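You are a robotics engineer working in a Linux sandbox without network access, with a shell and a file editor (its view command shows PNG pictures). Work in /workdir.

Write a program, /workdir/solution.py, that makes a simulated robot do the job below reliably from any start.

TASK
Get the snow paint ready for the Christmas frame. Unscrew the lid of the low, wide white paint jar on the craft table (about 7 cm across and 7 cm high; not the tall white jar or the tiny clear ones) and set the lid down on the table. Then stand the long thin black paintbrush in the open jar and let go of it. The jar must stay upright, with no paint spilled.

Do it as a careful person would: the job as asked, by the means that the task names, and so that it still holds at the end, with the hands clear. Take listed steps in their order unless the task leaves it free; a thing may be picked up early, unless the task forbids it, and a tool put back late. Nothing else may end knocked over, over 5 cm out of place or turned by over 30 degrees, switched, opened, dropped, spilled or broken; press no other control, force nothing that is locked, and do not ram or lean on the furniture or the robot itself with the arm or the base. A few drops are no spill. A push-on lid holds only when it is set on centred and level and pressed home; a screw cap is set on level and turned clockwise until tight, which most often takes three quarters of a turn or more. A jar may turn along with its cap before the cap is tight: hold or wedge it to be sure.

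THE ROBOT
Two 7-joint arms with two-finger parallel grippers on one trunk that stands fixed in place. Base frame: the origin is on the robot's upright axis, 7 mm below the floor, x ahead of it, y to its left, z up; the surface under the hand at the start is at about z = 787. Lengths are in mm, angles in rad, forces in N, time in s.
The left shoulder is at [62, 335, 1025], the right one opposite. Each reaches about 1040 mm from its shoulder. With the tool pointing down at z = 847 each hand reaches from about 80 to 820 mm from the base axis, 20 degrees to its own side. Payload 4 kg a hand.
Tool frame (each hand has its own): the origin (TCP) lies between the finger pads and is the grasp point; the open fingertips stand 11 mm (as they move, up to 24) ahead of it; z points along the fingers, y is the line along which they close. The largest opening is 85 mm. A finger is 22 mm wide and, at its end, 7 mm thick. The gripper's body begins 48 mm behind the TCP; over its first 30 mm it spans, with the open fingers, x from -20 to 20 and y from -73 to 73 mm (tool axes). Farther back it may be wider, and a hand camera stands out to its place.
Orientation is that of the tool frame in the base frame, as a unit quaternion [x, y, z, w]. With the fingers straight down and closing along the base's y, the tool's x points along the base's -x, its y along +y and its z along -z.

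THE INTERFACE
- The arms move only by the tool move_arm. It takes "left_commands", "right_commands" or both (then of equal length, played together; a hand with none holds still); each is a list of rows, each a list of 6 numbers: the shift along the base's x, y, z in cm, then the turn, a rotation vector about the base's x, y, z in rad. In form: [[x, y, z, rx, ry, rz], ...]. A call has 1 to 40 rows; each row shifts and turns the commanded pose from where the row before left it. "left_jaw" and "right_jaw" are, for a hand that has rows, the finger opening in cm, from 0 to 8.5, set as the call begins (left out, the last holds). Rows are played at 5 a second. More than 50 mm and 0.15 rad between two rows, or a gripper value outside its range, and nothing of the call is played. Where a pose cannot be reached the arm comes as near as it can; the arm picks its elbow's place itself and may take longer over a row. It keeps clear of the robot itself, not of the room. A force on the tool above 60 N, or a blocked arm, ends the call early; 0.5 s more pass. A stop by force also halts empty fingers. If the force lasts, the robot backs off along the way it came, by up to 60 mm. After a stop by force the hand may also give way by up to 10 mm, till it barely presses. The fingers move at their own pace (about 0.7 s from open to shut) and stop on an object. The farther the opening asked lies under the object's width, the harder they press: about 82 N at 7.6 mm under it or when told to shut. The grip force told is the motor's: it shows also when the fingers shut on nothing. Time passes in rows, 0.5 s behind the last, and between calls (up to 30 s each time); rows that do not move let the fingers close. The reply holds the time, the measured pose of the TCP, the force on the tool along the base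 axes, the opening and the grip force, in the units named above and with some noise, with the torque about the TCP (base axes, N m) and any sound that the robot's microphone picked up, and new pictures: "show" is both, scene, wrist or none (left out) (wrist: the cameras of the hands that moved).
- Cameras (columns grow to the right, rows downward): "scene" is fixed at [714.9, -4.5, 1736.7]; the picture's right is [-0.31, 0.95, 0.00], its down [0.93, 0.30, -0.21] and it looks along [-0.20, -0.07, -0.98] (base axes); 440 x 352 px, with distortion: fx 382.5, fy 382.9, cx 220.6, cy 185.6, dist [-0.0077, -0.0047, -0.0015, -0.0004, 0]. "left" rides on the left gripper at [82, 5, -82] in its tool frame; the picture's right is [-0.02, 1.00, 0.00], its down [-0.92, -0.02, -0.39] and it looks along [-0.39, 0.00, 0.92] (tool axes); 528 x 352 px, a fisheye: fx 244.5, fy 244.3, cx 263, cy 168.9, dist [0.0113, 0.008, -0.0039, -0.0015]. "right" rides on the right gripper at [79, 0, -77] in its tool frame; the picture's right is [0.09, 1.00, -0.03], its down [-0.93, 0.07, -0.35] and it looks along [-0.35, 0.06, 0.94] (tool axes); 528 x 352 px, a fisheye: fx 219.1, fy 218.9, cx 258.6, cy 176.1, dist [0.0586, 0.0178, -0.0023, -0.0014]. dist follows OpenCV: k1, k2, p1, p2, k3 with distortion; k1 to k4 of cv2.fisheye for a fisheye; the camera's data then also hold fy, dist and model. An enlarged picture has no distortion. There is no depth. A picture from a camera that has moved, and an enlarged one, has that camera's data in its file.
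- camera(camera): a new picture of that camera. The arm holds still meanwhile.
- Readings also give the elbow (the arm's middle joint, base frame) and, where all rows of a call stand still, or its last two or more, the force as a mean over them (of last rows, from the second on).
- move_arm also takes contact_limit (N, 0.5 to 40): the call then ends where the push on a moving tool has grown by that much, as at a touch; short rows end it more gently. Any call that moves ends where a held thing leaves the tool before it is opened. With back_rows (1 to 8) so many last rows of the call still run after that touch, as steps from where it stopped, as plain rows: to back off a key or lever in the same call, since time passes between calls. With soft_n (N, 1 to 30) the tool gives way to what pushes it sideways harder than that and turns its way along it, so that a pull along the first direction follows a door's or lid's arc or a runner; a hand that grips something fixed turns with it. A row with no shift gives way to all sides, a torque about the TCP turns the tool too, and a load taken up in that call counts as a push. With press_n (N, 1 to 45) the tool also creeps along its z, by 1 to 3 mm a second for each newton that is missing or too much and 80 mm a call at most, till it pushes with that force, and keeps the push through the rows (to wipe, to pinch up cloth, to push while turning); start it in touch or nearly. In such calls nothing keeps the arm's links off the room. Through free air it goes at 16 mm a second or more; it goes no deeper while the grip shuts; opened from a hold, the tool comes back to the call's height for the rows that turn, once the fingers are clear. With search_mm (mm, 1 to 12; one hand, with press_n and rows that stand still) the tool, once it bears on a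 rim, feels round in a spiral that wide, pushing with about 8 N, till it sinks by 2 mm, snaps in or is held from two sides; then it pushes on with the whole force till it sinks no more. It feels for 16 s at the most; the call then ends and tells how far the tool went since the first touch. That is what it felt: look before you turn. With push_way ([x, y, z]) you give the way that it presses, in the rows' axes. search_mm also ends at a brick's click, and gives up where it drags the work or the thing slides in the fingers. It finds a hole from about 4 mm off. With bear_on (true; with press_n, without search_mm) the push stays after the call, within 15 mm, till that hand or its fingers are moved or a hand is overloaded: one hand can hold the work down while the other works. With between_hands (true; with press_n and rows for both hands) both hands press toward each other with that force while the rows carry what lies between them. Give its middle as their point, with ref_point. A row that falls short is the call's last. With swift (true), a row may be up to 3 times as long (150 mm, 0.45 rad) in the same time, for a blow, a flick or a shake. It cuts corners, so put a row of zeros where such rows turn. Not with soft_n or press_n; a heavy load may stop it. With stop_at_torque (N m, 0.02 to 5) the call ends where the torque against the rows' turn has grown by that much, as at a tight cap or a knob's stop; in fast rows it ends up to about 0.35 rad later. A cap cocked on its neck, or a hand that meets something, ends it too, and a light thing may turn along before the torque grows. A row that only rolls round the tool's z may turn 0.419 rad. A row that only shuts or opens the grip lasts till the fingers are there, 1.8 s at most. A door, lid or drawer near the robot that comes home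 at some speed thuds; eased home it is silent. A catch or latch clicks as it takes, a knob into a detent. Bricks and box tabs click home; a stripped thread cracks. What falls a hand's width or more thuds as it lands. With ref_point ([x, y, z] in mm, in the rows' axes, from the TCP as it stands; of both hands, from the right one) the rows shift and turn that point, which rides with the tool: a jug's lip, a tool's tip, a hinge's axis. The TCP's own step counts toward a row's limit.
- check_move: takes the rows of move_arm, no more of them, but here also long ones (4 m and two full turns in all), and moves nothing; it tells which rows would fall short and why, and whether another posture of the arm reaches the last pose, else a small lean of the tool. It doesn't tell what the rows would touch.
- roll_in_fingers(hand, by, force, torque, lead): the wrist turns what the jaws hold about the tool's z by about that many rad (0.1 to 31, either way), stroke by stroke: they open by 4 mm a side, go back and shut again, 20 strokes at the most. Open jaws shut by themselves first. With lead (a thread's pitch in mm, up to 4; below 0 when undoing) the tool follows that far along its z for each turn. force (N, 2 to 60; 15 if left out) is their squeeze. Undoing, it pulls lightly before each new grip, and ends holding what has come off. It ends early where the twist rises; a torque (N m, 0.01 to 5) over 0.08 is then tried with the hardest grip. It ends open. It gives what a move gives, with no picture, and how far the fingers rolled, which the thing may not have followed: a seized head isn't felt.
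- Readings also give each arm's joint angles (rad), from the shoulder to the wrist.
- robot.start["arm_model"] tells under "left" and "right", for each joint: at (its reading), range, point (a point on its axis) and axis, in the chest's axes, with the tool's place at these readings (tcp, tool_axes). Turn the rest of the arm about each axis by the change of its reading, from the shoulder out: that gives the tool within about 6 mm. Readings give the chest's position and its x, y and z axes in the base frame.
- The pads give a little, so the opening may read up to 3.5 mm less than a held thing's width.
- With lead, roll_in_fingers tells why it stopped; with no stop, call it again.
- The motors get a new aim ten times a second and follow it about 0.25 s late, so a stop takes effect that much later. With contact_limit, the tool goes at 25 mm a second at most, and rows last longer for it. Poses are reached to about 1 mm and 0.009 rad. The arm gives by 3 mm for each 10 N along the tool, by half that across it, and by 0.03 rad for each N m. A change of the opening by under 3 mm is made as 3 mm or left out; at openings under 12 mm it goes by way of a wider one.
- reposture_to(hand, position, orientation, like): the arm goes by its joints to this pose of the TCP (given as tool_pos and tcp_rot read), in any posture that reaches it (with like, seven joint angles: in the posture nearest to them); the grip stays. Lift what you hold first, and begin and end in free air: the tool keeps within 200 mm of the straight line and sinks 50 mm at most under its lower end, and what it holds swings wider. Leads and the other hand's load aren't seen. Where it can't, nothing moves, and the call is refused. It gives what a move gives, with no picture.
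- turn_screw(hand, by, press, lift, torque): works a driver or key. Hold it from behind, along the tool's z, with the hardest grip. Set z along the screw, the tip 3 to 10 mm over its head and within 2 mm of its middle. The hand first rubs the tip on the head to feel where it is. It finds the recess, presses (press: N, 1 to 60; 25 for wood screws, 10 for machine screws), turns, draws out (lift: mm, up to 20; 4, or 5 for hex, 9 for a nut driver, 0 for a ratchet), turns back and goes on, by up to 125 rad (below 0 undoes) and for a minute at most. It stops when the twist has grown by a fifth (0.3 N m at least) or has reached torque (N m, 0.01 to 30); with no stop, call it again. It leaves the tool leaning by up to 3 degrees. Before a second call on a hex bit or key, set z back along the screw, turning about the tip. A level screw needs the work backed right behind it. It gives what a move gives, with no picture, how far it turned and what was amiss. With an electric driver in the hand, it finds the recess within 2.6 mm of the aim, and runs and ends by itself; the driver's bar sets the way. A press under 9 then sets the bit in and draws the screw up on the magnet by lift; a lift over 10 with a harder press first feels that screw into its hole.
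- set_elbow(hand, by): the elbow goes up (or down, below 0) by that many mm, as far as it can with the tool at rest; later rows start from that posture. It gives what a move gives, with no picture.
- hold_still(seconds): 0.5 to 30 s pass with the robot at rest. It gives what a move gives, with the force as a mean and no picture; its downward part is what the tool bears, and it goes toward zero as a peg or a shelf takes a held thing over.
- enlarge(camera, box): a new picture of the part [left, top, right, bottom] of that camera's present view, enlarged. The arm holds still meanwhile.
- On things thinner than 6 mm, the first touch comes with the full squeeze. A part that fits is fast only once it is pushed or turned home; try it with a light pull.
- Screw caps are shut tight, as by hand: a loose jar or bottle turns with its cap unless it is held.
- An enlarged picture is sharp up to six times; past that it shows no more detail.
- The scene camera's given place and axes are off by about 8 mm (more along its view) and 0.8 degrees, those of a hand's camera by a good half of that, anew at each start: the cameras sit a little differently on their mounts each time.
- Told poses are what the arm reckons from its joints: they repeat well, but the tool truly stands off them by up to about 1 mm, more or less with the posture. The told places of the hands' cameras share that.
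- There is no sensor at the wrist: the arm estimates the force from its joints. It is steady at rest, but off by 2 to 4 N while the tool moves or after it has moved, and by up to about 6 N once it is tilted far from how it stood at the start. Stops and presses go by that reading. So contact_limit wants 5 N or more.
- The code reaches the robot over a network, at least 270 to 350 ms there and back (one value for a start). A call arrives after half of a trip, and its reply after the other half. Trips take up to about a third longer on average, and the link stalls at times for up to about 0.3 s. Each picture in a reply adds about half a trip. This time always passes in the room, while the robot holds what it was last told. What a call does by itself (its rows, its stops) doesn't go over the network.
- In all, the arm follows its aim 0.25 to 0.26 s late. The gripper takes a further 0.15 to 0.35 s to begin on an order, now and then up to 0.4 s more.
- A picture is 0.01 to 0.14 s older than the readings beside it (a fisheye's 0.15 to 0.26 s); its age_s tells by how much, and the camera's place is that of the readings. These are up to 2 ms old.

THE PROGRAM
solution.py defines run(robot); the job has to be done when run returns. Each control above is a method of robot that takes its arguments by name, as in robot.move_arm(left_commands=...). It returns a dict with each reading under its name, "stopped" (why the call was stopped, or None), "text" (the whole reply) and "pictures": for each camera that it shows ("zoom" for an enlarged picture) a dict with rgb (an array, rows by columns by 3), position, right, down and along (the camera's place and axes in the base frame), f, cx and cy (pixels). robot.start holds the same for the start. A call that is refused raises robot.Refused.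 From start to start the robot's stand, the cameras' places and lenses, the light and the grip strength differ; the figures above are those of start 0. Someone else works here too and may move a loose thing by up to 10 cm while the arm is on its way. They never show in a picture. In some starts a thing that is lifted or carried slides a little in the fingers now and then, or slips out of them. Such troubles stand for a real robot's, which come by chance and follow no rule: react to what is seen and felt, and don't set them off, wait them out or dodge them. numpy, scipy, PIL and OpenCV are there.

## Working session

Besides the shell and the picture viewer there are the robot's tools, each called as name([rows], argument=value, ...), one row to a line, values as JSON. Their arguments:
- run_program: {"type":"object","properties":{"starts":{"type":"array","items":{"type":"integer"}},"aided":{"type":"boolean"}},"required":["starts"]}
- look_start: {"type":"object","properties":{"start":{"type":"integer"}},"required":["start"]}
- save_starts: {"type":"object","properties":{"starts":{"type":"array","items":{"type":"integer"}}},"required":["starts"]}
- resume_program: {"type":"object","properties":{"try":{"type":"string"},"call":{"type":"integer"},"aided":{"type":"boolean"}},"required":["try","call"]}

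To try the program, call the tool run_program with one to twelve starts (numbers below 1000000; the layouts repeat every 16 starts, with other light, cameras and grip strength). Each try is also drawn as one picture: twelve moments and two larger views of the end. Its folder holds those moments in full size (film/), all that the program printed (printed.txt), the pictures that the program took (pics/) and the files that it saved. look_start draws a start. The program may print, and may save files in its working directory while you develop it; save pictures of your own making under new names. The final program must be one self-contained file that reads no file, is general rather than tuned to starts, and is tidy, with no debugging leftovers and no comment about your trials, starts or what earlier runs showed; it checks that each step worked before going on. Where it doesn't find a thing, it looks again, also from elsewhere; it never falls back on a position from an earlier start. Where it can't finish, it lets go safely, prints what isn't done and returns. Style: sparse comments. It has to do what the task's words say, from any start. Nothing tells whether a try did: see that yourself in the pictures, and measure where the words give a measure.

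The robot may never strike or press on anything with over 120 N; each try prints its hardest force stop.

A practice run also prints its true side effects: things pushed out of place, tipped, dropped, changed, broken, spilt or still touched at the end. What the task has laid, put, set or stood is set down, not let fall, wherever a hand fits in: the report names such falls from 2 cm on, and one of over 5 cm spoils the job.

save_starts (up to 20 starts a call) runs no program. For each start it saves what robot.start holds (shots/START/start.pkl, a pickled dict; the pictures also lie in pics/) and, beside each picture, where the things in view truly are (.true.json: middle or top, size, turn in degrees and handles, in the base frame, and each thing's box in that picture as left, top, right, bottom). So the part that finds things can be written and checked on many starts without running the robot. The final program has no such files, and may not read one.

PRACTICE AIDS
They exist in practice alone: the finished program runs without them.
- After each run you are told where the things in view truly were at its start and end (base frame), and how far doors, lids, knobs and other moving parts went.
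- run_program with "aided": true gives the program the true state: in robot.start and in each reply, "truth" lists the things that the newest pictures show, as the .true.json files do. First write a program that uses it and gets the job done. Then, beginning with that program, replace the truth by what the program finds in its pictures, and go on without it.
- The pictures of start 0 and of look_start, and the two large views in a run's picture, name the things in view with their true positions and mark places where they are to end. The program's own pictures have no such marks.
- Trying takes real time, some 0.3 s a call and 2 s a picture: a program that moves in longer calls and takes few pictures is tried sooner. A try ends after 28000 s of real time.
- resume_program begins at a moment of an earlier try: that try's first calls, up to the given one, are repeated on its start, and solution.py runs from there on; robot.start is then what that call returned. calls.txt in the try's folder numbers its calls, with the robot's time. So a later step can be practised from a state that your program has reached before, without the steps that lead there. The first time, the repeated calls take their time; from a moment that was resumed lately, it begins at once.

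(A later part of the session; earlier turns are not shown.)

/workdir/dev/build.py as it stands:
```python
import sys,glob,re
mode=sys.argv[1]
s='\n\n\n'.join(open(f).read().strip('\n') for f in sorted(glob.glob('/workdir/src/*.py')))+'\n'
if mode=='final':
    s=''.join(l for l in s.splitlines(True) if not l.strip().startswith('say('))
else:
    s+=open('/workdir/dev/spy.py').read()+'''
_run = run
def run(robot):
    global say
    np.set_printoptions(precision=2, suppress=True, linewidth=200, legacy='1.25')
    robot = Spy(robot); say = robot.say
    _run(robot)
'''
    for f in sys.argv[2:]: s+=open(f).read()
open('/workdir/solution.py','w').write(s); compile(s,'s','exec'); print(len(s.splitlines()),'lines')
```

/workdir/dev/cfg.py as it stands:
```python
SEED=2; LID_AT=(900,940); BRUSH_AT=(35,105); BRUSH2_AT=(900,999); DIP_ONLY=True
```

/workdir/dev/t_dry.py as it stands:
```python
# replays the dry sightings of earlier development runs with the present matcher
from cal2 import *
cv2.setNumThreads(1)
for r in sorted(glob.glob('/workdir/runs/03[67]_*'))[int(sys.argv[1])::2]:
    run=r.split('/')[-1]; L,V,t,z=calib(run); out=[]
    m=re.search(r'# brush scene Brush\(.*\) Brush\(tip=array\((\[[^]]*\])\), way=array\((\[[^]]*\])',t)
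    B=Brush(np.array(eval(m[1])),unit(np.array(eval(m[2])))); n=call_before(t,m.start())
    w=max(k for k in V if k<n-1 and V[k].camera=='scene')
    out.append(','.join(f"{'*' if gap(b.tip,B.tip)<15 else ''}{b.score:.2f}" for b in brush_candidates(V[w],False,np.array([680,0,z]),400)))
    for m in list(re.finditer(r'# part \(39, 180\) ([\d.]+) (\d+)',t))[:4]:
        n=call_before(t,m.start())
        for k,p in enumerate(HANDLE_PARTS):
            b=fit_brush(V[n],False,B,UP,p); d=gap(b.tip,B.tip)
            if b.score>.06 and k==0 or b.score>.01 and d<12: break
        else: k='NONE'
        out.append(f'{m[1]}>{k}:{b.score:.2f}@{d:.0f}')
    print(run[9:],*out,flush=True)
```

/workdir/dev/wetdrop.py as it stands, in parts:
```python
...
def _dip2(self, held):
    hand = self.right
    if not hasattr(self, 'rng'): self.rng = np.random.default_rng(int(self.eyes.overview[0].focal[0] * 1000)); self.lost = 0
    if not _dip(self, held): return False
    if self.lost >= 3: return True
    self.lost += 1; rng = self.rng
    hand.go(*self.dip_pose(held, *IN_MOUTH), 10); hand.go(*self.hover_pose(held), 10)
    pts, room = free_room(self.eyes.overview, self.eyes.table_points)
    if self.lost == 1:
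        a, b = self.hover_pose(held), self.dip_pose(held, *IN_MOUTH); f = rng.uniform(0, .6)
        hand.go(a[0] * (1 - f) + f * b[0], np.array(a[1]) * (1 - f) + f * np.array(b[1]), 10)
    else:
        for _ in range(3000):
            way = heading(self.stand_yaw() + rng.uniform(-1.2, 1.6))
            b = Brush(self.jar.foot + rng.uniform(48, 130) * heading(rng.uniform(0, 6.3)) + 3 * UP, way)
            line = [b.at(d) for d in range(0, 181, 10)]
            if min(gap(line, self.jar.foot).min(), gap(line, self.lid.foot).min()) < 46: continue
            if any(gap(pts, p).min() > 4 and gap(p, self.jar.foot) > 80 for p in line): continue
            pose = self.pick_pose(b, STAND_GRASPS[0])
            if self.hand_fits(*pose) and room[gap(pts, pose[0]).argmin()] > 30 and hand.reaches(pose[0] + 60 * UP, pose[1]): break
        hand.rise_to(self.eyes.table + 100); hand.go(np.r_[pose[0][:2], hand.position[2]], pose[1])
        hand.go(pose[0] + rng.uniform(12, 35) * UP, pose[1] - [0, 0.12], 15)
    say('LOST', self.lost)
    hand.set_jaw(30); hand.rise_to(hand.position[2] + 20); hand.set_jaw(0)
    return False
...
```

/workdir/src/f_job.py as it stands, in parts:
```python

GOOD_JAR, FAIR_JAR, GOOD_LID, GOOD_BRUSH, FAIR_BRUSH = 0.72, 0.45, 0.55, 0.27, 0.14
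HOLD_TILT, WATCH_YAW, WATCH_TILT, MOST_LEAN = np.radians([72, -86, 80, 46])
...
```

```bash
cd /workdir; sed -i 's/0.55, 0.27, 0.14/0.55, 0.22, 0.13/' src/f_job.py; for r in runs/03[0-7]_* runs/04[34]_*; do echo -n "${r#runs/0}:$(dev/tr.sh $(basename $r) '# brush' | head -1 | sed -E 's/ # brush (.).*score=([0-9.]+).*score=/\1\2>/') "; done | sed 's/_start/_/g; s/0\././g'; echo; cd dev; sed -i "s/^    B=Brush(np.array(eval/    if not m: continue\n&/" t_dry.py; python3 t_dry.py 0
```

```text
30_33:s.27>.60 30_34:s.14>.34 30_35:s.36>.60 30_36:s.28>.59 30_37:s.25>.59 30_38:s.26>.55 30_39:s.21>.47 30_40:s.22>.59 30_41:s.22>.52 30_42:s.16>.55 30_43:s.25>.53 30_44:s.18>.54 31_10:s.27>.47 31_12:s.27>.57 31_3:s.21>.55 31_5:s.26>.58 31_7:s.28>.47 31_8:s.29>.52 32_11:s.18>.46 32_2:s.18>.55 32_3:s.21>.55 32_4:s.17>.45 32_6:s.26>.60 32_9: 33_11:s.18>.46 33_2:s.18>.54 33_6:s.25>.60 33_9:s.18>.52 34_1:s.24>.59 34_10:s.27>.47 34_12:s.28>.57 34_2:s.18>.54 34_7:s.29>.47 35_12:s.27>.57 35_2:s.19>.55 35_7:s.28>.48 36_10:s.26>.47 36_12:s.25>.58 36_2: 36_3:s.18>.55 36_5: 37_45:s.21>.53 37_46:s.26>.57 37_47:s.25>.56 37_48:s.26>.50 37_49:s.26>.54 37_50:s.22>.53 37_51:s.26>.52 37_52:s.26>.55 37_53:s.09>.24 37_54:s.27>.55 37_55:s.22>.48 37_56:s.23>.55 43_11067:s.08>.33 43_30:s.28>.57 43_56:s.23>.54 44_3:s.20>.54 44_8:s.27>.53 
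10 *0.27,0.02 0.48>0:0.48@0 0.23>0:0.23@2 0.14>0:0.13@3 0.12>0:0.11@3
46 *0.27,0.05,0.02 0.57>0:0.57@0 0.3>0:0.31@1 0.23>0:0.23@2 0.06>0:0.06@2
48 *0.26,0.03,0.03 0.51>0:0.51@0 0.31>0:0.31@1 0.2>0:0.20@0 0.11>0:0.11@1
50 *0.22,0.03,0.02 0.54>0:0.54@0 0.36>0:0.36@3 0.23>0:0.23@3 0.07>0:0.07@3
52 *0.27,0.02,0.02 0.55>0:0.55@0 0.31>0:0.31@2 0.24>0:0.24@2 0.12>0:0.12@1
54 *0.28,0.08,0.04 0.55>0:0.55@0 0.3>0:0.30@1 0.2>0:0.20@0 0.1>0:0.10@3
56 *0.23 0.55>0:0.55@0 0.37>0:0.36@1 0.28>0:0.28@2 0.14>0:0.13@2
```

```bash
cd /workdir; echo "SEED=5; LID_AT=(900,940); BRUSH_AT=(0,25); BRUSH2_AT=(20,70); DIP_ONLY=True" > dev/cfg.py; sed -i 's/self.lost = 0/self.lost = 1/' dev/wetdrop.py; python3 dev/build.py dev dev/wetdrop.py dev/cfg.py dev/inject.py
```

```text
1125 lines
```

run_program(starts=[36,13,53,4,10,15], aided=true)

```text
start 36: the program ran to its end; ended at 466 s after 295 calls; force stops 0; side effects: none; picture: runs/053_start36/film.png
truly, at the start (base frame, mm): snow paint jar middle [613.0, -130.0, 817.0], turned -94.0 degrees; fine paintbrush middle [803.0, 41.0, 792.0], turned 22.0 degrees; snow paint jar lid middle [613.0, -130.0, 847.0], turned -94.0 degrees; soft dusting brush middle [622.0, -334.0, 794.0], turned -51.0 degrees; flat paintbrush middle [667.0, -277.0, 793.0], turned -54.0 degrees; clear wrapper middle [740.0, 63.0, 794.0], its own corners [[706.0, 68.0, 789.0], [713.0, 43.0, 789.0], [773.0, 66.0, 789.0], [769.0, 80.0, 789.0]], 72% lying open
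truly, at the end (base frame, mm): snow paint jar middle [613.0, -131.0, 817.0], turned -95.0 degrees; fine paintbrush middle [581.0, -120.0, 860.0], turned -21.0 degrees; fox card middle [718.0, 353.0, 789.0], turned -100.0 degrees; clear wrapper middle [740.0, 63.0, 794.0], its own corners [[706.0, 68.0, 789.0], [713.0, 43.0, 789.0], [773.0, 66.0, 789.0], [769.0, 80.0, 789.0]], 72% lying open; paper deer cutout middle [784.0, 373.0, 790.0], turned 23.0 degrees; snow paint jar lid middle [504.0, -178.0, 797.0], turned -53.0 degrees; Christmas frame middle [862.0, 212.0, 803.0], turned -87.0 degrees; soft dusting brush middle [622.0, -334.0, 794.0], turned -51.0 degrees; flat paintbrush middle [667.0, -277.0, 793.0], turned -54.0 degrees; paste spatula middle [828.0, -16.0, 796.0], turned -147.0 degrees; black star charm middle [1014.0, 241.0, 791.0], turned 97.0 degrees; sponge middle [813.0, -395.0, 805.0]; small sorting dish middle [810.0, -199.0, 802.0], turned -98.0 degrees
Done: the lid lies on the table and the brush stands in the jar.

start 13: the program ran to its end; ended at 555 s after 325 calls; force stops 0; side effects: none; picture: runs/053_start13/film.png
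truly, at the start (base frame, mm): snow paint jar middle [562.0, -90.0, 814.0], turned -87.0 degrees; fine paintbrush middle [764.0, 95.0, 789.0], turned 21.0 degrees; snow paint jar lid middle [562.0, -90.0, 844.0], turned -87.0 degrees
truly, at the end (base frame, mm): snow paint jar middle [559.0, -90.0, 814.0], turned -88.0 degrees; fine paintbrush middle [527.0, -83.0, 858.0], turned -17.0 degrees; clear wrapper middle [701.0, 118.0, 791.0], its own corners [[667.0, 123.0, 786.0], [674.0, 99.0, 786.0], [734.0, 120.0, 786.0], [730.0, 135.0, 787.0]], 72% lying open; snow paint jar lid middle [456.0, -145.0, 794.0], turned -46.0 degrees; soft dusting brush middle [605.0, -251.0, 791.0], turned -104.0 degrees; Christmas frame middle [826.0, 265.0, 800.0], turned -88.0 degrees; paste spatula middle [787.0, 37.0, 793.0], turned -148.0 degrees; flat paintbrush middle [686.0, -209.0, 791.0], turned -81.0 degrees; sponge middle [729.0, -373.0, 802.0]
Done: the lid lies on the table and the brush stands in the jar.

start 53: the program ran to its end; ended at 498 s after 320 calls; force stops 0; side effects: none; picture: runs/053_start53/film.png
truly, at the start (base frame, mm): snow paint jar middle [577.0, -66.0, 806.0], turned -89.0 degrees; fine paintbrush middle [774.0, 149.0, 781.0], turned 24.0 degrees; snow paint jar lid middle [577.0, -66.0, 836.0], turned -89.0 degrees; soft dusting brush middle [616.0, -233.0, 783.0], turned -75.0 degrees; flat paintbrush middle [683.0, -212.0, 782.0], turned -88.0 degrees; clear wrapper middle [710.0, 169.0, 783.0], its own corners [[676.0, 172.0, 778.0], [684.0, 148.0, 778.0], [742.0, 172.0, 778.0], [738.0, 187.0, 778.0]], 72% lying open; sponge middle [784.0, -331.0, 794.0]; small sorting dish middle [781.0, -125.0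, 790.0], turned -47.0 degrees; paste spatula middle [800.0, 92.0, 785.0], turned -146.0 degrees
truly, at the end (base frame, mm): snow paint jar middle [576.0, -66.0, 806.0], turned -89.0 degrees; fine paintbrush middle [542.0, -59.0, 850.0], turned -12.0 degrees; clear wrapper middle [710.0, 169.0, 783.0], its own corners [[676.0, 172.0, 778.0], [684.0, 148.0, 778.0], [742.0, 172.0, 778.0], [738.0, 187.0, 778.0]], 72% lying open; fox card middle [680.0, 496.0, 778.0], turned 172.0 degrees; frosted paper sprig middle [721.0, 498.0, 778.0], turned 46.0 degrees; paper deer cutout middle [745.0, 480.0, 779.0], turned 24.0 degrees; Christmas frame middle [828.0, 321.0, 792.0], turned -85.0 degrees; snow paint jar lid middle [476.0, -124.0, 786.0], turned -48.0 degrees; soft dusting brush middle [616.0, -233.0, 783.0], turned -75.0 degrees; paper hat cutout middle [692.0, 575.0, 779.0], turned 102.0 degrees; paste spatula middle [800.0, 92.0, 785.0], turned -146.0 degrees; paper baubles cutout middle [743.0, 555.0, 779.0], turned -130.0 degrees; paper leaf sprig middle [805.0, 492.0, 778.0], turned -67.0 degrees; plywood sledge shape middle [727.0, 590.0, 780.0], turned 71.0 degrees; snow flake jar lid middle [824.0, 505.0, 784.0], turned -147.0 degrees; paper snowball cutout middle [761.0, 567.0, 778.0], turned 12.0 degrees
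Done: the lid lies on the table and the brush stands in the jar.

start 4: the program ran to its end; ended at 561 s after 329 calls; force stops 0; side effects: none; picture: runs/053_start4/film.png
truly, at the start (base frame, mm): snow paint jar middle [613.0, -130.0, 817.0], turned -94.0 degrees; fine paintbrush middle [803.0, 41.0, 792.0], turned 22.0 degrees; snow paint jar lid middle [613.0, -130.0, 847.0], turned -94.0 degrees; soft dusting brush middle [622.0, -334.0, 794.0], turned -51.0 degrees; flat paintbrush middle [667.0, -277.0, 793.0], turned -54.0 degrees; clear wrapper middle [740.0, 63.0, 794.0], its own corners [[706.0, 68.0, 789.0], [713.0, 43.0, 789.0], [773.0, 66.0, 789.0], [769.0, 80.0, 789.0]], 72% lying open
truly, at the end (base frame, mm): snow paint jar middle [612.0, -131.0, 817.0], turned -95.0 degrees; fine paintbrush middle [581.0, -119.0, 860.0], turned -23.0 degrees; fox card middle [718.0, 353.0, 789.0], turned -100.0 degrees; clear wrapper middle [740.0, 63.0, 794.0], its own corners [[706.0, 68.0, 789.0], [713.0, 43.0, 789.0], [773.0, 66.0, 789.0], [769.0, 80.0, 789.0]], 72% lying open; paper leaf middle [785.0, 355.0, 789.0], turned 100.0 degrees; frosted paper sprig middle [761.0, 392.0, 789.0], turned 45.0 degrees; paper deer cutout middle [784.0, 373.0, 790.0], turned 23.0 degrees; snow paint jar lid middle [505.0, -176.0, 797.0], turned -54.0 degrees; Christmas frame middle [862.0, 212.0, 803.0], turned -87.0 degrees; paper hat cutout middle [734.0, 470.0, 790.0], turned 101.0 degrees; soft dusting brush middle [622.0, -334.0, 794.0], turned -51.0 degrees; flat paintbrush middle [667.0, -277.0, 793.0], turned -54.0 degrees; paste spatula middle [828.0, -16.0, 796.0], turned -147.0 degrees; foam tape roll middle [758.0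, 551.0, 793.0], turned -91.0 degrees; black star charm middle [1014.0, 241.0, 791.0], turned 97.0 degrees; sponge middle [813.0, -395.0, 805.0]
Done: the lid lies on the table and the brush stands in the jar.

start 10: the program ran to its end; ended at 594 s after 350 calls; force stops 0; side effects: none; picture: runs/053_start10/film.png
truly, at the start (base frame, mm): snow paint jar middle [660.0, -124.0, 799.0], turned -94.0 degrees; fine paintbrush middle [852.0, 82.0, 773.0], turned 18.0 degrees; snow paint jar lid middle [660.0, -124.0, 829.0], turned -94.0 degrees; soft dusting brush middle [676.0, -314.0, 776.0], turned -71.0 degrees; sponge middle [776.0, -378.0, 786.0]; flat paintbrush middle [771.0, -211.0, 775.0], turned -144.0 degrees
truly, at the end (base frame, mm): snow paint jar middle [660.0, -125.0, 799.0], turned -95.0 degrees; fine paintbrush middle [629.0, -114.0, 842.0], turned -23.0 degrees; clear wrapper middle [790.0, 108.0, 776.0], its own corners [[756.0, 115.0, 770.0], [762.0, 90.0, 770.0], [823.0, 108.0, 770.0], [820.0, 123.0, 771.0]], 72% lying open; snow paint jar lid middle [551.0, -164.0, 778.0], turned -54.0 degrees; paper deer cutout middle [855.0, 414.0, 771.0], turned 19.0 degrees; frosted paper sprig middle [834.0, 434.0, 770.0], turned 41.0 degrees; Christmas frame middle [922.0, 248.0, 785.0], turned -91.0 degrees; fox card middle [802.0, 475.0, 771.0], turned -24.0 degrees; paste spatula middle [872.0, 23.0, 777.0], turned -151.0 degrees; soft dusting brush middle [676.0, -314.0, 776.0], turned -71.0 degrees; paper hat cutout middle [812.0, 514.0, 771.0], turned 97.0 degrees; paper leaf middle [885.0, 456.0, 771.0], turned -40.0 degrees; paper leaf sprig middle [917.0, 420.0, 771.0], turned -73.0 degrees; paper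 baubles cutout middle [861.0, 489.0, 772.0], turned -135.0 degrees; plywood sledge shape middle [848.0, 525.0, 773.0], turned 65.0 degrees; snow flake jar lid middle [937.0, 431.0, 777.0], turned -153.0 degrees
Done: the lid lies on the table and the brush stands in the jar.

start 15: the program ran to its end; ended at 513 s after 322 calls; force stops 0; side effects: none; picture: runs/053_start15/film.png
truly, at the start (base frame, mm): snow paint jar middle [598.0, -105.0, 814.0], turned -111.0 degrees; fine paintbrush middle [778.0, 113.0, 789.0], turned 21.0 degrees; snow paint jar lid middle [598.0, -105.0, 844.0], turned -111.0 degrees; soft dusting brush middle [589.0, -228.0, 791.0], turned -127.0 degrees; flat paintbrush middle [676.0, -234.0, 790.0], turned -84.0 degrees; sponge middle [773.0, -334.0, 802.0]; clear wrapper middle [716.0, 136.0, 791.0], its own corners [[682.0, 142.0, 786.0], [688.0, 117.0, 786.0], [748.0, 138.0, 786.0], [745.0, 153.0, 786.0]], 72% lying open; small sorting dish middle [798.0, -88.0, 798.0], turned -122.0 degrees
truly, at the end (base frame, mm): snow paint jar middle [599.0, -106.0, 814.0], turned -111.0 degrees; fine paintbrush middle [568.0, -96.0, 857.0], turned -21.0 degrees; clear wrapper middle [716.0, 136.0, 791.0], its own corners [[682.0, 142.0, 786.0], [688.0, 117.0, 786.0], [748.0, 138.0, 786.0], [745.0, 153.0, 786.0]], 72% lying open; Christmas frame middle [841.0, 283.0, 800.0], turned -88.0 degrees; snow paint jar lid middle [493.0, -155.0, 793.0], turned -69.0 degrees; paper deer cutout middle [766.0, 446.0, 786.0], turned 21.0 degrees; frosted paper sprig middle [743.0, 465.0, 786.0], turned 44.0 degrees; soft dusting brush middle [589.0, -228.0, 791.0], turned -127.0 degrees; fox card middle [729.0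, 485.0, 786.0], turned 127.0 degrees; paste spatula middle [802.0, 56.0, 793.0], turned -149.0 degrees; paper leaf middle [797.0, 462.0, 786.0], turned -131.0 degrees; paper hat cutout middle [718.0, 543.0, 786.0], turned 100.0 degrees; paper leaf middle [793.0, 489.0, 786.0], turned -37.0 degrees; paper leaf sprig middle [827.0, 454.0, 786.0], turned -70.0 degrees; paper baubles cutout middle [768.0, 521.0, 787.0], turned -132.0 degrees; flat paintbrush middle [676.0, -234.0, 790.0], turned -84.0 degrees
Done: the lid lies on the table and the brush stands in the jar.
```

```bash
cd /workdir; for r in runs/053_*; do echo $r $(grep -c 'FORCED' $r/trace.txt) $(grep -c '# LOST' $r/trace.txt) $(grep -c 'left the tool' $r/trace.txt) $(grep -c '# grasp' $r/trace.txt) $(grep -c '# stands' $r/trace.txt); done; python3 dev/build.py final; awk 'length>120' solution.py | wc -l; grep -n 'say\|print(\|open(\|truth' solution.py; python3 -m pyflakes solution.py 2>&1 | head; diff /tmp/final_v45.py solution.py; cp solution.py /tmp/final_v54.py; rm -rf /tmp/src_v54; cp -r src /tmp/src_v54
```

```text
runs/053_start10 2 2 0 5 5
runs/053_start13 2 2 0 6 6
runs/053_start15 2 2 0 6 6
runs/053_start36 2 2 0 5 5
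runs/053_start4 2 2 0 5 5
runs/053_start53 2 2 0 6 6
1004 lines
0
1000:        print("Done: the lid lies on the table and the brush stands in the jar.")
1002:        print(f"Not done: {', '.join(name for name, _ in steps)} ({trouble}).")
python3.13: No module named pyflakes
307c307
< def brush_likeness(light, warmth, seen, cell, part):
---
> def brush_likeness(light, warmth, seen, cell, part, dipped):
319c319
<     def stands_out(image, *rivals):
---
>     def stands_out(image, aside, *rivals):
321c321
<         return tuft - np.max([beside(tuft, np.maximum, 7), mean(image, -12, -3), *rivals], 0)
---
>         return tuft - np.max([beside(tuft, np.maximum, aside), mean(image, -12, -3), *rivals], 0)
325c325
<     uneven = deviation(*shaft)
---
>     uneven, blotchy = deviation(*shaft), deviation(BRISTLES + 4, FERRULE - 4)
329,332c329,335
<     ferrule = shine - mean(light, FERRULE, FERRULE + 23) - 2 * np.abs(tint - mean(warmth, *shaft))
<     painted = 2 * dark.clip(0) * np.minimum(stands_out(light), shine - beside(shine, np.maximum, 7))
<     bristles = np.maximum(2.5 * stands_out(warmth, tint), painted)
<     plain = np.exp(-(uneven / 0.35) ** 2 - (deviation(BRISTLES + 4, FERRULE - 4) / 0.2) ** 2)
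---
>     coloured = np.abs(tint - mean(warmth, *shaft))
>     ferrule = shine - mean(light, FERRULE, FERRULE + 23) - 2 * coloured
>     bristles = 2.5 * stands_out(warmth, 7, tint)
>     if dipped:
>         coated = np.exp(-((blotchy + deviation(5, BRISTLES)) / 0.12) ** 2 - (coloured / 0.2) ** 2)
>         bristles = np.maximum(bristles, 2 * coated * stands_out(light, 9))
>     plain = np.exp(-(uneven / 0.35) ** 2 - (blotchy / 0.2) ** 2)
336c339
< def match_brush(view, centre, half_u, half_v, cell, angles, u=EAST, v=NORTH, part=HANDLE_PARTS[0]):
---
> def match_brush(view, dipped, centre, half_u, half_v, cell, angles, u=EAST, v=NORTH, part=HANDLE_PARTS[0]):
345c348
<         likeness = brush_likeness(*cv2.split(warp(layers, spin)), cell, part)
---
>         likeness = brush_likeness(*cv2.split(warp(layers, spin)), cell, part, dipped)
352c355
< def fit_brush(view, guess, normal, part):
---
> def fit_brush(view, dipped, guess, normal, part):
355,356c358,359
<         guess = match_brush(view, guess.at(BRUSH_LENGTH / 2), half_u, half_v, cell, np.linspace(-swing, swing, 61),
<                             guess.way, np.cross(normal, guess.way), part)[0]
---
>         guess = match_brush(view, dipped, guess.at(BRUSH_LENGTH / 2), half_u, half_v, cell,
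>                             np.linspace(-swing, swing, 61), guess.way, np.cross(normal, guess.way), part)[0]
360,362c363,365
< def brush_candidates(view, centre, reach):
<     apart = []
<     for brush in match_brush(view, centre + BRUSH_RADIUS * UP, reach, reach, 1.6, np.radians(np.arange(0, 360, 1.5))):
---
> def brush_candidates(view, dipped, centre, reach):
>     apart, angles = [], np.radians(np.arange(0, 360, 1.5))
>     for brush in match_brush(view, dipped, centre + BRUSH_RADIUS * UP, reach, reach, 1.6, angles):
440a444,449
>     def hides(self, eye, point):
>         """Whether a finger is in that line of sight."""
>         finger = np.linspace([0, 45, -60], [0, self.opening / 2 + 4, 12], 8)
>         fingers = self.position + np.r_[finger, finger * [1, -1, 1]] @ self.axes.T
>         return np.linalg.norm(np.cross(fingers - eye, unit(point - eye)), axis=1).min() < 16
> 
539c548
< GOOD_JAR, FAIR_JAR, GOOD_LID, GOOD_BRUSH = 0.72, 0.45, 0.55, 0.15
---
> GOOD_JAR, FAIR_JAR, GOOD_LID, GOOD_BRUSH, FAIR_BRUSH = 0.72, 0.45, 0.55, 0.22, 0.13
559c568,569
<         self.tight_places = []
---
>         self.tight_places, self.tried_tips = [], []
>         self.dipped = False
780a791,802
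>     def head_in_sight(self, view, brush):
>         """A finger's pale pad looks much like a head full of paint."""
>         return not any(hand.hides(view.eye, brush.at(BRISTLES)) for hand in (self.left, self.right))
> 
>     def brush_sightings(self):
>         by_the_jar = Brush(self.above_jar(BRUSH_RADIUS), heading(self.stand_yaw()))
>         for view in itertools.chain.from_iterable(self.looks_around()):
>             for guess in brush_candidates(view, self.dipped, self.eyes.middle + 80 * EAST, 400) + [by_the_jar]:
>                 brush = self.head_in_sight(view, guess) and self.sight_brush(view.camera, guess)
>                 if brush:
>                     yield brush
> 
782,788c804,815
<         for views in self.looks_around():
<             for view in views:
<                 for guess in brush_candidates(view, self.eyes.middle + 80 * EAST, 400):
<                     brush = self.sight_brush(view.camera, guess)
<                     if brush and brush.score > GOOD_BRUSH:
<                         return self.with_slope(brush)
<         raise Trouble("the brush is not to be seen")
---
>         """The first good match, or else the best of all views; a place tried in vain counts for less."""
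>         best = None
>         for brush in self.brush_sightings():
>             brush.score *= 0.75 ** sum(gap(brush.tip, tip) < 15 for tip in self.tried_tips)
>             if brush.score > (best.score if best else FAIR_BRUSH):
>                 best = brush
>             if brush.score > GOOD_BRUSH:
>                 break
>         if not best:
>             raise Trouble("the brush is not to be seen")
>         self.tried_tips.append(best.tip)
>         return self.with_slope(best)
794c821
<             if side and side.score > GOOD_BRUSH / 2 and abs(side.way[2]) > 0.2:
---
>             if side and side.score > FAIR_BRUSH / 2 and abs(side.way[2]) > 0.2:
802,803c829,830
<             brush = fit_brush(view, guess, unit(facing - facing @ guess.way * guess.way), part)
<             if (brush.score > 0.06 and part == HANDLE_PARTS[0]
---
>             brush = fit_brush(view, self.dipped, guess, unit(facing - facing @ guess.way * guess.way), part)
>             if (brush.score > 0.06 and part == HANDLE_PARTS[0] and self.head_in_sight(view, brush)
894c921
<             standing = self.dip_pose(held, *STANDING)
---
>             standing, self.dipped = self.dip_pose(held, *STANDING), True
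```

run_program(starts=[301009,312018,323027,334036,345045,356054,367063,378072,389081,400090,411099,422108])

```text
start 301009: the program ran to its end; ended at 189 s after 100 calls; force stops 0; side effects: none; picture: runs/054_start301009/film.png
truly, at the start (base frame, mm): snow paint jar middle [565.0, -51.0, 799.0], turned -100.0 degrees; fine paintbrush middle [749.0, 135.0, 774.0], turned 25.0 degrees; snow paint jar lid middle [565.0, -51.0, 829.0], turned -100.0 degrees; soft dusting brush middle [587.0, -210.0, 776.0], turned -79.0 degrees; flat paintbrush middle [650.0, -226.0, 775.0], turned -88.0 degrees; small sorting dish middle [709.0, -59.0, 784.0], turned -39.0 degrees; sponge middle [778.0, -340.0, 787.0]; clear wrapper middle [685.0, 154.0, 776.0], its own corners [[651.0, 157.0, 771.0], [660.0, 133.0, 771.0], [718.0, 158.0, 771.0], [713.0, 173.0, 771.0]], 72% lying open
truly, at the end (base frame, mm): snow paint jar middle [566.0, -50.0, 799.0], turned -99.0 degrees; fine paintbrush middle [534.0, -44.0, 842.0], turned -13.0 degrees; fox card middle [599.0, 470.0, 771.0], turned -4.0 degrees; clear wrapper middle [685.0, 154.0, 776.0], its own corners [[651.0, 157.0, 771.0], [660.0, 133.0, 771.0], [718.0, 158.0, 771.0], [713.0, 173.0, 771.0]], 72% lying open; frosted paper sprig middle [690.0, 484.0, 771.0], turned 48.0 degrees; paper deer cutout middle [714.0, 466.0, 771.0], turned 26.0 degrees; Christmas frame middle [800.0, 309.0, 785.0], turned -84.0 degrees; paper leaf middle [744.0, 485.0, 771.0], turned -127.0 degrees; paper hat cutout middle [659.0, 560.0, 771.0], turned 104.0 degrees; soft dusting brush middle [587.0, -210.0, 776.0], turned -79.0 degrees; paper leaf middle [738.0, 512.0, 771.0], turned -33.0 degrees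; paper baubles cutout middle [711.0, 541.0, 772.0], turned -128.0 degrees; snow paint jar lid middle [467.0, -117.0, 778.0], turned -56.0 degrees; paper leaf sprig middle [774.0, 479.0, 771.0], turned -66.0 degrees; plywood sledge shape middle [694.0, 575.0, 773.0], turned 72.0 degrees; paper snowball cutout middle [729.0, 554.0, 771.0], turned 14.0 degrees
Done: the lid lies on the table and the brush stands in the jar.

start 312018: the program ran to its end; ended at 190 s after 100 calls; force stops 0; side effects: none; picture: runs/054_start312018/film.png
truly, at the start (base frame, mm): snow paint jar middle [545.0, -193.0, 803.0], turned -97.0 degrees; fine paintbrush middle [755.0, -8.0, 778.0], turned 17.0 degrees; snow paint jar lid middle [545.0, -193.0, 833.0], turned -97.0 degrees; soft dusting brush middle [543.0, -357.0, 780.0], turned -73.0 degrees; flat paintbrush middle [630.0, -348.0, 779.0], turned -87.0 degrees; sponge middle [729.0, -427.0, 791.0]; small sorting dish middle [754.0, -293.0, 787.0], turned -36.0 degrees; clear wrapper middle [693.0, 20.0, 780.0], its own corners [[660.0, 27.0, 775.0], [665.0, 2.0, 775.0], [726.0, 19.0, 775.0], [723.0, 34.0, 775.0]], 72% lying open; paste spatula middle [774.0, -67.0, 782.0], turned -152.0 degrees
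truly, at the end (base frame, mm): snow paint jar middle [544.0, -193.0, 803.0], turned -97.0 degrees; fine paintbrush middle [514.0, -180.0, 846.0], turned -25.0 degrees; fox card middle [681.0, 330.0, 775.0], turned 117.0 degrees; snow paint jar lid middle [433.0, -229.0, 783.0], turned -54.0 degrees; clear wrapper middle [693.0, 20.0, 780.0], its own corners [[660.0, 27.0, 775.0], [665.0, 2.0, 775.0], [726.0, 19.0, 775.0], [723.0, 34.0, 775.0]], 72% lying open; soft dusting brush middle [543.0, -357.0, 780.0], turned -73.0 degrees; frosted paper sprig middle [742.0, 346.0, 775.0], turned 40.0 degrees; paper deer cutout middle [763.0, 325.0, 776.0], turned 18.0 degrees; flat paintbrush middle [630.0, -348.0, 779.0], turned -87.0 degrees; Christmas frame middle [828.0, 158.0, 789.0], turned -92.0 degrees; paper hat cutout middle [721.0, 425.0, 776.0], turned 96.0 degrees; paste spatula middle [774.0, -67.0, 782.0], turned -152.0 degrees; paper leaf middle [793.0, 367.0, 775.0], turned -41.0 degrees; paper baubles cutout middle [770.0, 400.0, 776.0], turned -136.0 degrees; paper leaf sprig middle [825.0, 329.0, 775.0], turned -74.0 degrees; plywood sledge shape middle [758.0, 436.0, 777.0], turned 64.0 degrees
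Done: the lid lies on the table and the brush stands in the jar.

start 323027: the program ran to its end; ended at 186 s after 100 calls; force stops 0; side effects: none; picture: runs/054_start323027/film.png
truly, at the start (base frame, mm): snow paint jar middle [601.0, -104.0, 813.0], turned -113.0 degrees; fine paintbrush middle [795.0, 68.0, 788.0], turned 17.0 degrees; snow paint jar lid middle [601.0, -104.0, 843.0], turned -113.0 degrees; soft dusting brush middle [592.0, -293.0, 790.0], turned -49.0 degrees; clear wrapper middle [734.0, 95.0, 790.0], its own corners [[700.0, 102.0, 785.0], [706.0, 77.0, 785.0], [767.0, 95.0, 785.0], [764.0, 110.0, 785.0]], 72% lying open; flat paintbrush middle [679.0, -264.0, 789.0], turned -81.0 degrees
truly, at the end (base frame, mm): snow paint jar middle [600.0, -104.0, 813.0], turned -112.0 degrees; fine paintbrush middle [569.0, -94.0, 856.0], turned -20.0 degrees; fox card middle [699.0, 423.0, 785.0], turned -41.0 degrees; clear wrapper middle [734.0, 95.0, 790.0], its own corners [[700.0, 102.0, 785.0], [706.0, 77.0, 785.0], [767.0, 95.0, 785.0], [764.0, 110.0, 785.0]], 72% lying open; snow paint jar lid middle [497.0, -156.0, 793.0], turned -72.0 degrees; paper deer cutout middle [803.0, 400.0, 786.0], turned 18.0 degrees; soft dusting brush middle [592.0, -293.0, 790.0], turned -49.0 degrees; Christmas frame middle [868.0, 233.0, 799.0], turned -92.0 degrees; flat paintbrush middle [679.0, -264.0, 789.0], turned -81.0 degrees; paste spatula middle [815.0, 9.0, 792.0], turned -152.0 degrees; sponge middle [775.0, -370.0, 801.0]; small sorting dish middle [764.0, -190.0, 798.0], turned -111.0 degrees
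Done: the lid lies on the table and the brush stands in the jar.

start 334036: the program ran to its end; ended at 187 s after 100 calls; force stops 0; side effects: none; picture: runs/054_start334036/film.png
truly, at the start (base frame, mm): snow paint jar middle [613.0, -130.0, 817.0], turned -94.0 degrees; fine paintbrush middle [803.0, 41.0, 792.0], turned 22.0 degrees; snow paint jar lid middle [613.0, -130.0, 847.0], turned -94.0 degrees; soft dusting brush middle [622.0, -334.0, 794.0], turned -51.0 degrees; flat paintbrush middle [667.0, -277.0, 793.0], turned -54.0 degrees; clear wrapper middle [740.0, 63.0, 794.0], its own corners [[706.0, 68.0, 789.0], [713.0, 43.0, 789.0], [773.0, 66.0, 789.0], [769.0, 80.0, 789.0]], 72% lying open
truly, at the end (base frame, mm): snow paint jar middle [611.0, -131.0, 817.0], turned -95.0 degrees; fine paintbrush middle [579.0, -121.0, 861.0], turned -18.0 degrees; fox card middle [718.0, 353.0, 789.0], turned -100.0 degrees; clear wrapper middle [740.0, 63.0, 794.0], its own corners [[706.0, 68.0, 789.0], [713.0, 43.0, 789.0], [773.0, 66.0, 789.0], [769.0, 80.0, 789.0]], 72% lying open; frosted paper sprig middle [761.0, 392.0, 789.0], turned 45.0 degrees; paper deer cutout middle [784.0, 373.0, 790.0], turned 23.0 degrees; snow paint jar lid middle [503.0, -174.0, 797.0], turned -54.0 degrees; Christmas frame middle [862.0, 212.0, 803.0], turned -87.0 degrees; soft dusting brush middle [622.0, -334.0, 794.0], turned -51.0 degrees; flat paintbrush middle [667.0, -277.0, 793.0], turned -54.0 degrees; paste spatula middle [828.0, -16.0, 796.0], turned -147.0 degrees
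Done: the lid lies on the table and the brush stands in the jar.

start 345045: the program ran to its end; ended at 189 s after 100 calls; force stops 0; side effects: none; picture: runs/054_start345045/film.png
truly, at the start (base frame, mm): snow paint jar middle [577.0, -66.0, 806.0], turned -89.0 degrees; fine paintbrush middle [774.0, 149.0, 781.0], turned 24.0 degrees; snow paint jar lid middle [577.0, -66.0, 836.0], turned -89.0 degrees; clear wrapper middle [710.0, 169.0, 783.0], its own corners [[676.0, 172.0, 778.0], [684.0, 148.0, 778.0], [742.0, 172.0, 778.0], [738.0, 187.0, 778.0]], 72% lying open; soft dusting brush middle [616.0, -233.0, 783.0], turned -75.0 degrees; paste spatula middle [800.0, 92.0, 785.0], turned -146.0 degrees
truly, at the end (base frame, mm): snow paint jar middle [576.0, -67.0, 806.0], turned -89.0 degrees; fine paintbrush middle [543.0, -60.0, 850.0], turned -11.0 degrees; clear wrapper middle [710.0, 169.0, 783.0], its own corners [[676.0, 172.0, 778.0], [684.0, 148.0, 778.0], [742.0, 172.0, 778.0], [738.0, 187.0, 778.0]], 72% lying open; fox card middle [680.0, 496.0, 778.0], turned 172.0 degrees; frosted paper sprig middle [721.0, 498.0, 778.0], turned 46.0 degrees; paper deer cutout middle [745.0, 480.0, 779.0], turned 24.0 degrees; Christmas frame middle [828.0, 321.0, 792.0], turned -85.0 degrees; snow paint jar lid middle [474.0, -122.0, 786.0], turned -43.0 degrees; soft dusting brush middle [616.0, -233.0, 783.0], turned -75.0 degrees; paste spatula middle [800.0, 92.0, 785.0], turned -146.0 degrees; paper leaf sprig middle [805.0, 492.0, 778.0], turned -67.0 degrees; flat paintbrush middle [683.0, -212.0, 782.0], turned -88.0 degrees; word tag middle [874.0, 467.0, 778.0], turned -178.0 degrees; paper leaf sprig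 middle [878.0, 487.0, 779.0], turned -158.0 degrees; sponge middle [784.0, -331.0, 794.0]; paper berry cutout middle [939.0, 459.0, 778.0], turned 112.0 degrees
Done: the lid lies on the table and the brush stands in the jar.

start 356054: the program ran to its end; ended at 187 s after 100 calls; force stops 0; side effects: none; picture: runs/054_start356054/film.png
truly, at the start (base frame, mm): snow paint jar middle [582.0, -87.0, 808.0], turned -102.0 degrees; fine paintbrush middle [750.0, 157.0, 783.0], turned 29.0 degrees; snow paint jar lid middle [582.0, -87.0, 838.0], turned -102.0 degrees; clear wrapper middle [685.0, 172.0, 785.0], its own corners [[651.0, 172.0, 780.0], [661.0, 149.0, 780.0], [717.0, 178.0, 780.0], [711.0, 192.0, 780.0]], 72% lying open
truly, at the end (base frame, mm): snow paint jar middle [582.0, -87.0, 808.0], turned -102.0 degrees; fine paintbrush middle [551.0, -77.0, 851.0], turned -20.0 degrees; clear wrapper middle [685.0, 172.0, 785.0], its own corners [[651.0, 172.0, 780.0], [661.0, 149.0, 780.0], [717.0, 178.0, 780.0], [711.0, 192.0, 780.0]], 72% lying open; Christmas frame middle [789.0, 334.0, 794.0], turned -80.0 degrees; paper deer cutout middle [692.0, 485.0, 781.0], turned 29.0 degrees; frosted paper sprig middle [667.0, 501.0, 780.0], turned 51.0 degrees; fox card middle [612.0, 528.0, 780.0], turned -79.0 degrees; snow paint jar lid middle [480.0, -142.0, 788.0], turned -65.0 degrees; paste spatula middle [781.0, 104.0, 787.0], turned -141.0 degrees; paper leaf middle [714.0, 532.0, 780.0], turned -29.0 degrees; paper leaf sprig middle [752.0, 502.0, 780.0], turned -62.0 degrees; paper baubles cutout middle [684.0, 560.0, 781.0], turned -125.0 degrees; snow flake jar lid middle [769.0, 516.0, 786.0], turned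 -142.0 degrees; soft dusting brush middle [678.0, -261.0, 785.0], turned -71.0 degrees; fox card middle [793.0, 524.0, 781.0], turned 76.0 degrees; paper reindeer cutout middle [739.0, 557.0, 781.0], turned 153.0 degrees
Done: the lid lies on the table and the brush stands in the jar.

start 367063: the program ran to its end; ended at 195 s after 100 calls; force stops 0; side effects: none; picture: runs/054_start367063/film.png
truly, at the start (base frame, mm): snow paint jar middle [574.0, -53.0, 815.0], turned -81.0 degrees; fine paintbrush middle [762.0, 177.0, 790.0], turned 25.0 degrees; snow paint jar lid middle [574.0, -53.0, 845.0], turned -81.0 degrees; clear wrapper middle [698.0, 196.0, 792.0], its own corners [[664.0, 199.0, 787.0], [672.0, 175.0, 787.0], [730.0, 200.0, 787.0], [726.0, 215.0, 788.0]], 72% lying open; paste spatula middle [790.0, 121.0, 794.0], turned -145.0 degrees; soft dusting brush middle [644.0, -252.0, 792.0], turned -89.0 degrees; flat paintbrush middle [675.0, -146.0, 792.0], turned -74.0 degrees
truly, at the end (base frame, mm): snow paint jar middle [573.0, -53.0, 815.0], turned -82.0 degrees; fine paintbrush middle [541.0, -47.0, 859.0], turned -14.0 degrees; clear wrapper middle [698.0, 196.0, 792.0], its own corners [[664.0, 199.0, 787.0], [672.0, 175.0, 787.0], [730.0, 200.0, 787.0], [726.0, 215.0, 788.0]], 72% lying open; Christmas frame middle [812.0, 351.0, 801.0], turned -84.0 degrees; paper deer cutout middle [725.0, 508.0, 788.0], turned 26.0 degrees; frosted paper sprig middle [702.0, 525.0, 787.0], turned 48.0 degrees; snow paint jar lid middle [473.0, -113.0, 795.0], turned -41.0 degrees; paste spatula middle [790.0, 121.0, 794.0], turned -145.0 degrees; soft dusting brush middle [644.0, -252.0, 792.0], turned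 -89.0 degrees; flat paintbrush middle [675.0, -146.0, 792.0], turned -74.0 degrees; sponge middle [785.0, -273.0, 803.0]; small sorting dish middle [762.0, -24.0, 800.0], turned -129.0 degrees; holly leaf middle [934.0, 168.0, 789.0], turned -88.0 degrees; black star charm middle [962.0, 388.0, 789.0], turned 100.0 degrees; snow flake jar middle [975.0, 313.0, 807.0], turned -88.0 degrees; blank tag middle [944.0, 480.0, 788.0], turned 60.0 degrees
Done: the lid lies on the table and the brush stands in the jar.

start 378072: the program ran to its end; ended at 192 s after 100 calls; force stops 0; side effects: none; picture: runs/054_start378072/film.png
truly, at the start (base frame, mm): snow paint jar middle [640.0, -113.0, 814.0], turned -80.0 degrees; fine paintbrush middle [824.0, 65.0, 788.0], turned 22.0 degrees; snow paint jar lid middle [640.0, -113.0, 843.0], turned -80.0 degrees; soft dusting brush middle [650.0, -295.0, 791.0], turned -101.0 degrees; flat paintbrush middle [742.0, -248.0, 790.0], turned -75.0 degrees
truly, at the end (base frame, mm): snow paint jar middle [639.0, -113.0, 814.0], turned -80.0 degrees; fine paintbrush middle [608.0, -101.0, 857.0], turned -24.0 degrees; fox card middle [728.0, 418.0, 786.0], turned -56.0 degrees; clear wrapper middle [761.0, 87.0, 790.0], its own corners [[727.0, 92.0, 785.0], [734.0, 67.0, 785.0], [794.0, 90.0, 785.0], [790.0, 104.0, 786.0]], 72% lying open; frosted paper sprig middle [783.0, 416.0, 785.0], turned 45.0 degrees; paper deer cutout middle [805.0, 397.0, 786.0], turned 23.0 degrees; Christmas frame middle [884.0, 236.0, 800.0], turned -87.0 degrees; snow paint jar lid middle [526.0, -156.0, 793.0], turned -39.0 degrees; paper hat cutout middle [756.0, 493.0, 786.0], turned 101.0 degrees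; paper leaf middle [832.0, 441.0, 786.0], turned -36.0 degrees; paper baubles cutout middle [806.0, 472.0, 787.0], turned -131.0 degrees; paper leaf sprig middle [867.0, 407.0, 786.0], turned -69.0 degrees; soft dusting brush middle [650.0, -295.0, 791.0], turned -101.0 degrees; plywood sledge shape middle [791.0, 507.0, 788.0], turned 69.0 degrees; paper snowball cutout middle [825.0, 484.0, 786.0], turned 11.0 degrees; paper poinsettia middle [794.0, 510.0, 785.0], turned 62.0 degrees
Done: the lid lies on the table and the brush stands in the jar.

start 389081: the program ran to its end; ended at 197 s after 100 calls; force stops 0; side effects: none; picture: runs/054_start389081/film.png
truly, at the start (base frame, mm): snow paint jar middle [640.0, -107.0, 800.0], turned -77.0 degrees; fine paintbrush middle [793.0, 138.0, 775.0], turned 29.0 degrees; snow paint jar lid middle [640.0, -107.0, 830.0], turned -77.0 degrees; clear wrapper middle [727.0, 153.0, 777.0], its own corners [[693.0, 154.0, 772.0], [703.0, 130.0, 772.0], [759.0, 159.0, 772.0], [754.0, 173.0, 772.0]], 72% lying open; paste spatula middle [823.0, 84.0, 779.0], turned -141.0 degrees
truly, at the end (base frame, mm): snow paint jar middle [640.0, -108.0, 800.0], turned -78.0 degrees; fine paintbrush middle [610.0, -95.0, 843.0], turned -24.0 degrees; clear wrapper middle [727.0, 153.0, 777.0], its own corners [[693.0, 154.0, 772.0], [703.0, 130.0, 772.0], [759.0, 159.0, 772.0], [754.0, 173.0, 772.0]], 72% lying open; fox card middle [643.0, 421.0, 772.0], turned -78.0 degrees; Christmas frame middle [832.0, 315.0, 786.0], turned -80.0 degrees; paper deer cutout middle [735.0, 466.0, 772.0], turned 29.0 degrees; frosted paper sprig middle [711.0, 482.0, 772.0], turned 51.0 degrees; paste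 spatula middle [823.0, 84.0, 779.0], turned -141.0 degrees; snow paint jar lid middle [531.0, -152.0, 779.0], turned -34.0 degrees; paper hat cutout middle [675.0, 556.0, 772.0], turned 107.0 degrees; paper baubles cutout middle [727.0, 541.0, 773.0], turned -125.0 degrees; paper poinsettia middle [711.0, 577.0, 772.0], turned 69.0 degrees; soft dusting brush middle [715.0, -279.0, 777.0], turned -77.0 degrees; holly leaf middle [965.0, 140.0, 774.0], turned -84.0 degrees; snow flake jar middle [996.0, 287.0, 791.0], turned -84.0 degrees; flat paintbrush middle [752.0, -227.0, 776.0], turned -75.0 degrees
Done: the lid lies on the table and the brush stands in the jar.

start 400090: the program ran to its end; ended at 192 s after 100 calls; force stops 0; side effects: none; picture: runs/054_start400090/film.png
truly, at the start (base frame, mm): snow paint jar middle [660.0, -124.0, 799.0], turned -94.0 degrees; fine paintbrush middle [852.0, 82.0, 773.0], turned 18.0 degrees; snow paint jar lid middle [660.0, -124.0, 829.0], turned -94.0 degrees; soft dusting brush middle [676.0, -314.0, 776.0], turned -71.0 degrees
truly, at the end (base frame, mm): snow paint jar middle [660.0, -125.0, 799.0], turned -96.0 degrees; fine paintbrush middle [626.0, -113.0, 843.0], turned -20.0 degrees; clear wrapper middle [790.0, 108.0, 776.0], its own corners [[756.0, 115.0, 770.0], [762.0, 90.0, 770.0], [823.0, 108.0, 770.0], [820.0, 123.0, 771.0]], 72% lying open; snow paint jar lid middle [553.0, -169.0, 778.0], turned -52.0 degrees; paper deer cutout middle [855.0, 414.0, 771.0], turned 19.0 degrees; frosted paper sprig middle [834.0, 434.0, 770.0], turned 41.0 degrees; Christmas frame middle [922.0, 248.0, 785.0], turned -91.0 degrees; fox card middle [802.0, 475.0, 771.0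], turned -24.0 degrees; paste spatula middle [872.0, 23.0, 777.0], turned -151.0 degrees; soft dusting brush middle [676.0, -314.0, 776.0], turned -71.0 degrees; paper hat cutout middle [812.0, 514.0, 771.0], turned 97.0 degrees; paper leaf middle [885.0, 456.0, 771.0], turned -40.0 degrees; paper leaf sprig middle [917.0, 420.0, 771.0], turned -73.0 degrees; paper baubles cutout middle [861.0, 489.0, 772.0], turned -135.0 degrees; plywood sledge shape middle [848.0, 525.0, 773.0], turned 65.0 degrees; snow flake jar lid middle [937.0, 431.0, 777.0], turned -153.0 degrees
Done: the lid lies on the table and the brush stands in the jar.

start 411099: the program ran to its end; ended at 466 s after 235 calls; force stops 0; side effects: none; picture: runs/054_start411099/film.png
truly, at the start (base frame, mm): snow paint jar middle [585.0, -64.0, 809.0], turned -90.0 degrees; fine paintbrush middle [752.0, 160.0, 784.0], turned 26.0 degrees; snow paint jar lid middle [585.0, -64.0, 839.0], turned -90.0 degrees; soft dusting brush middle [611.0, -225.0, 786.0], turned -55.0 degrees; flat paintbrush middle [665.0, -216.0, 785.0], turned -58.0 degrees; small sorting dish middle [750.0, -98.0, 794.0], turned -125.0 degrees; clear wrapper middle [688.0, 178.0, 786.0], its own corners [[654.0, 181.0, 781.0], [662.0, 157.0, 781.0], [720.0, 183.0, 781.0], [715.0, 197.0, 781.0]], 72% lying open
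truly, at the end (base frame, mm): snow paint jar middle [582.0, -56.0, 809.0], turned 121.0 degrees; fine paintbrush middle [550.0, -49.0, 853.0], turned -15.0 degrees; clear wrapper middle [688.0, 178.0, 786.0], its own corners [[654.0, 181.0, 781.0], [662.0, 157.0, 781.0], [720.0, 183.0, 781.0], [715.0, 197.0, 781.0]], 72% lying open; fox card middle [633.0, 476.0, 782.0], turned -69.0 degrees; Christmas frame middle [800.0, 335.0, 795.0], turned -83.0 degrees; paper deer cutout middle [712.0, 491.0, 782.0], turned 26.0 degrees; frosted paper sprig middle [688.0, 508.0, 781.0], turned 48.0 degrees; snow paint jar lid middle [480.0, -120.0, 789.0], turned -174.0 degrees; paste spatula middle [780.0, 105.0, 788.0], turned -144.0 degrees; soft dusting brush middle [611.0, -225.0, 786.0], turned -55.0 degrees; paper leaf sprig middle [772.0, 504.0, 781.0], turned -65.0 degrees; paper hat cutout middle [656.0, 583.0, 782.0], turned 104.0 degrees; paper baubles cutout middle [708.0, 565.0, 782.0], turned -128.0 degrees; snow flake jar lid middle [790.0, 518.0, 787.0], turned -145.0 degrees; flat paintbrush middle [665.0, -216.0, 785.0], turned -58.0 degrees; paper snowball cutout middle [726.0, 578.0, 781.0], turned 14.0 degrees
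Not done: stand the brush in the jar (the brush lies out of reach).

start 422108: the program ran to its end; ended at 194 s after 104 calls; force stops 0; side effects: none; picture: runs/054_start422108/film.png
truly, at the start (base frame, mm): snow paint jar middle [613.0, -146.0, 800.0], turned -111.0 degrees; fine paintbrush middle [803.0, 17.0, 775.0], turned 18.0 degrees; snow paint jar lid middle [613.0, -146.0, 830.0], turned -111.0 degrees; soft dusting brush middle [665.0, -386.0, 777.0], turned -89.0 degrees; flat paintbrush middle [716.0, -286.0, 776.0], turned -55.0 degrees; small sorting dish middle [722.0, -167.0, 784.0], turned -67.0 degrees; clear wrapper middle [741.0, 43.0, 777.0], its own corners [[707.0, 50.0, 772.0], [713.0, 25.0, 772.0], [774.0, 43.0, 772.0], [771.0, 58.0, 772.0]], 72% lying open
truly, at the end (base frame, mm): snow paint jar middle [612.0, -146.0, 800.0], turned -110.0 degrees; fine paintbrush middle [583.0, -132.0, 844.0], turned -25.0 degrees; fox card middle [718.0, 381.0, 773.0], turned -7.0 degrees; clear wrapper middle [741.0, 43.0, 777.0], its own corners [[707.0, 50.0, 772.0], [713.0, 25.0, 772.0], [774.0, 43.0, 772.0], [771.0, 58.0, 772.0]], 72% lying open; frosted paper sprig middle [785.0, 369.0, 772.0], turned 41.0 degrees; snow paint jar lid middle [502.0, -184.0, 780.0], turned -68.0 degrees; paper deer cutout middle [807.0, 349.0, 773.0], turned 19.0 degrees; Christmas frame middle [873.0, 183.0, 786.0], turned -91.0 degrees; paper leaf middle [839.0, 365.0, 773.0], turned -134.0 degrees; paper leaf middle [836.0, 391.0, 773.0], turned -40.0 degrees; paper leaf sprig middle [868.0, 354.0, 772.0], turned -73.0 degrees; soft dusting brush middle [665.0, -386.0, 777.0], turned -89.0 degrees; snow flake jar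 lid middle [888.0, 366.0, 778.0], turned -153.0 degrees; paste spatula middle [823.0, -42.0, 779.0], turned -151.0 degrees; flat paintbrush middle [716.0, -286.0, 776.0], turned -55.0 degrees; fox card middle [914.0, 369.0, 773.0], turned 65.0 degrees
Done: the lid lies on the table and the brush stands in the jar.
```

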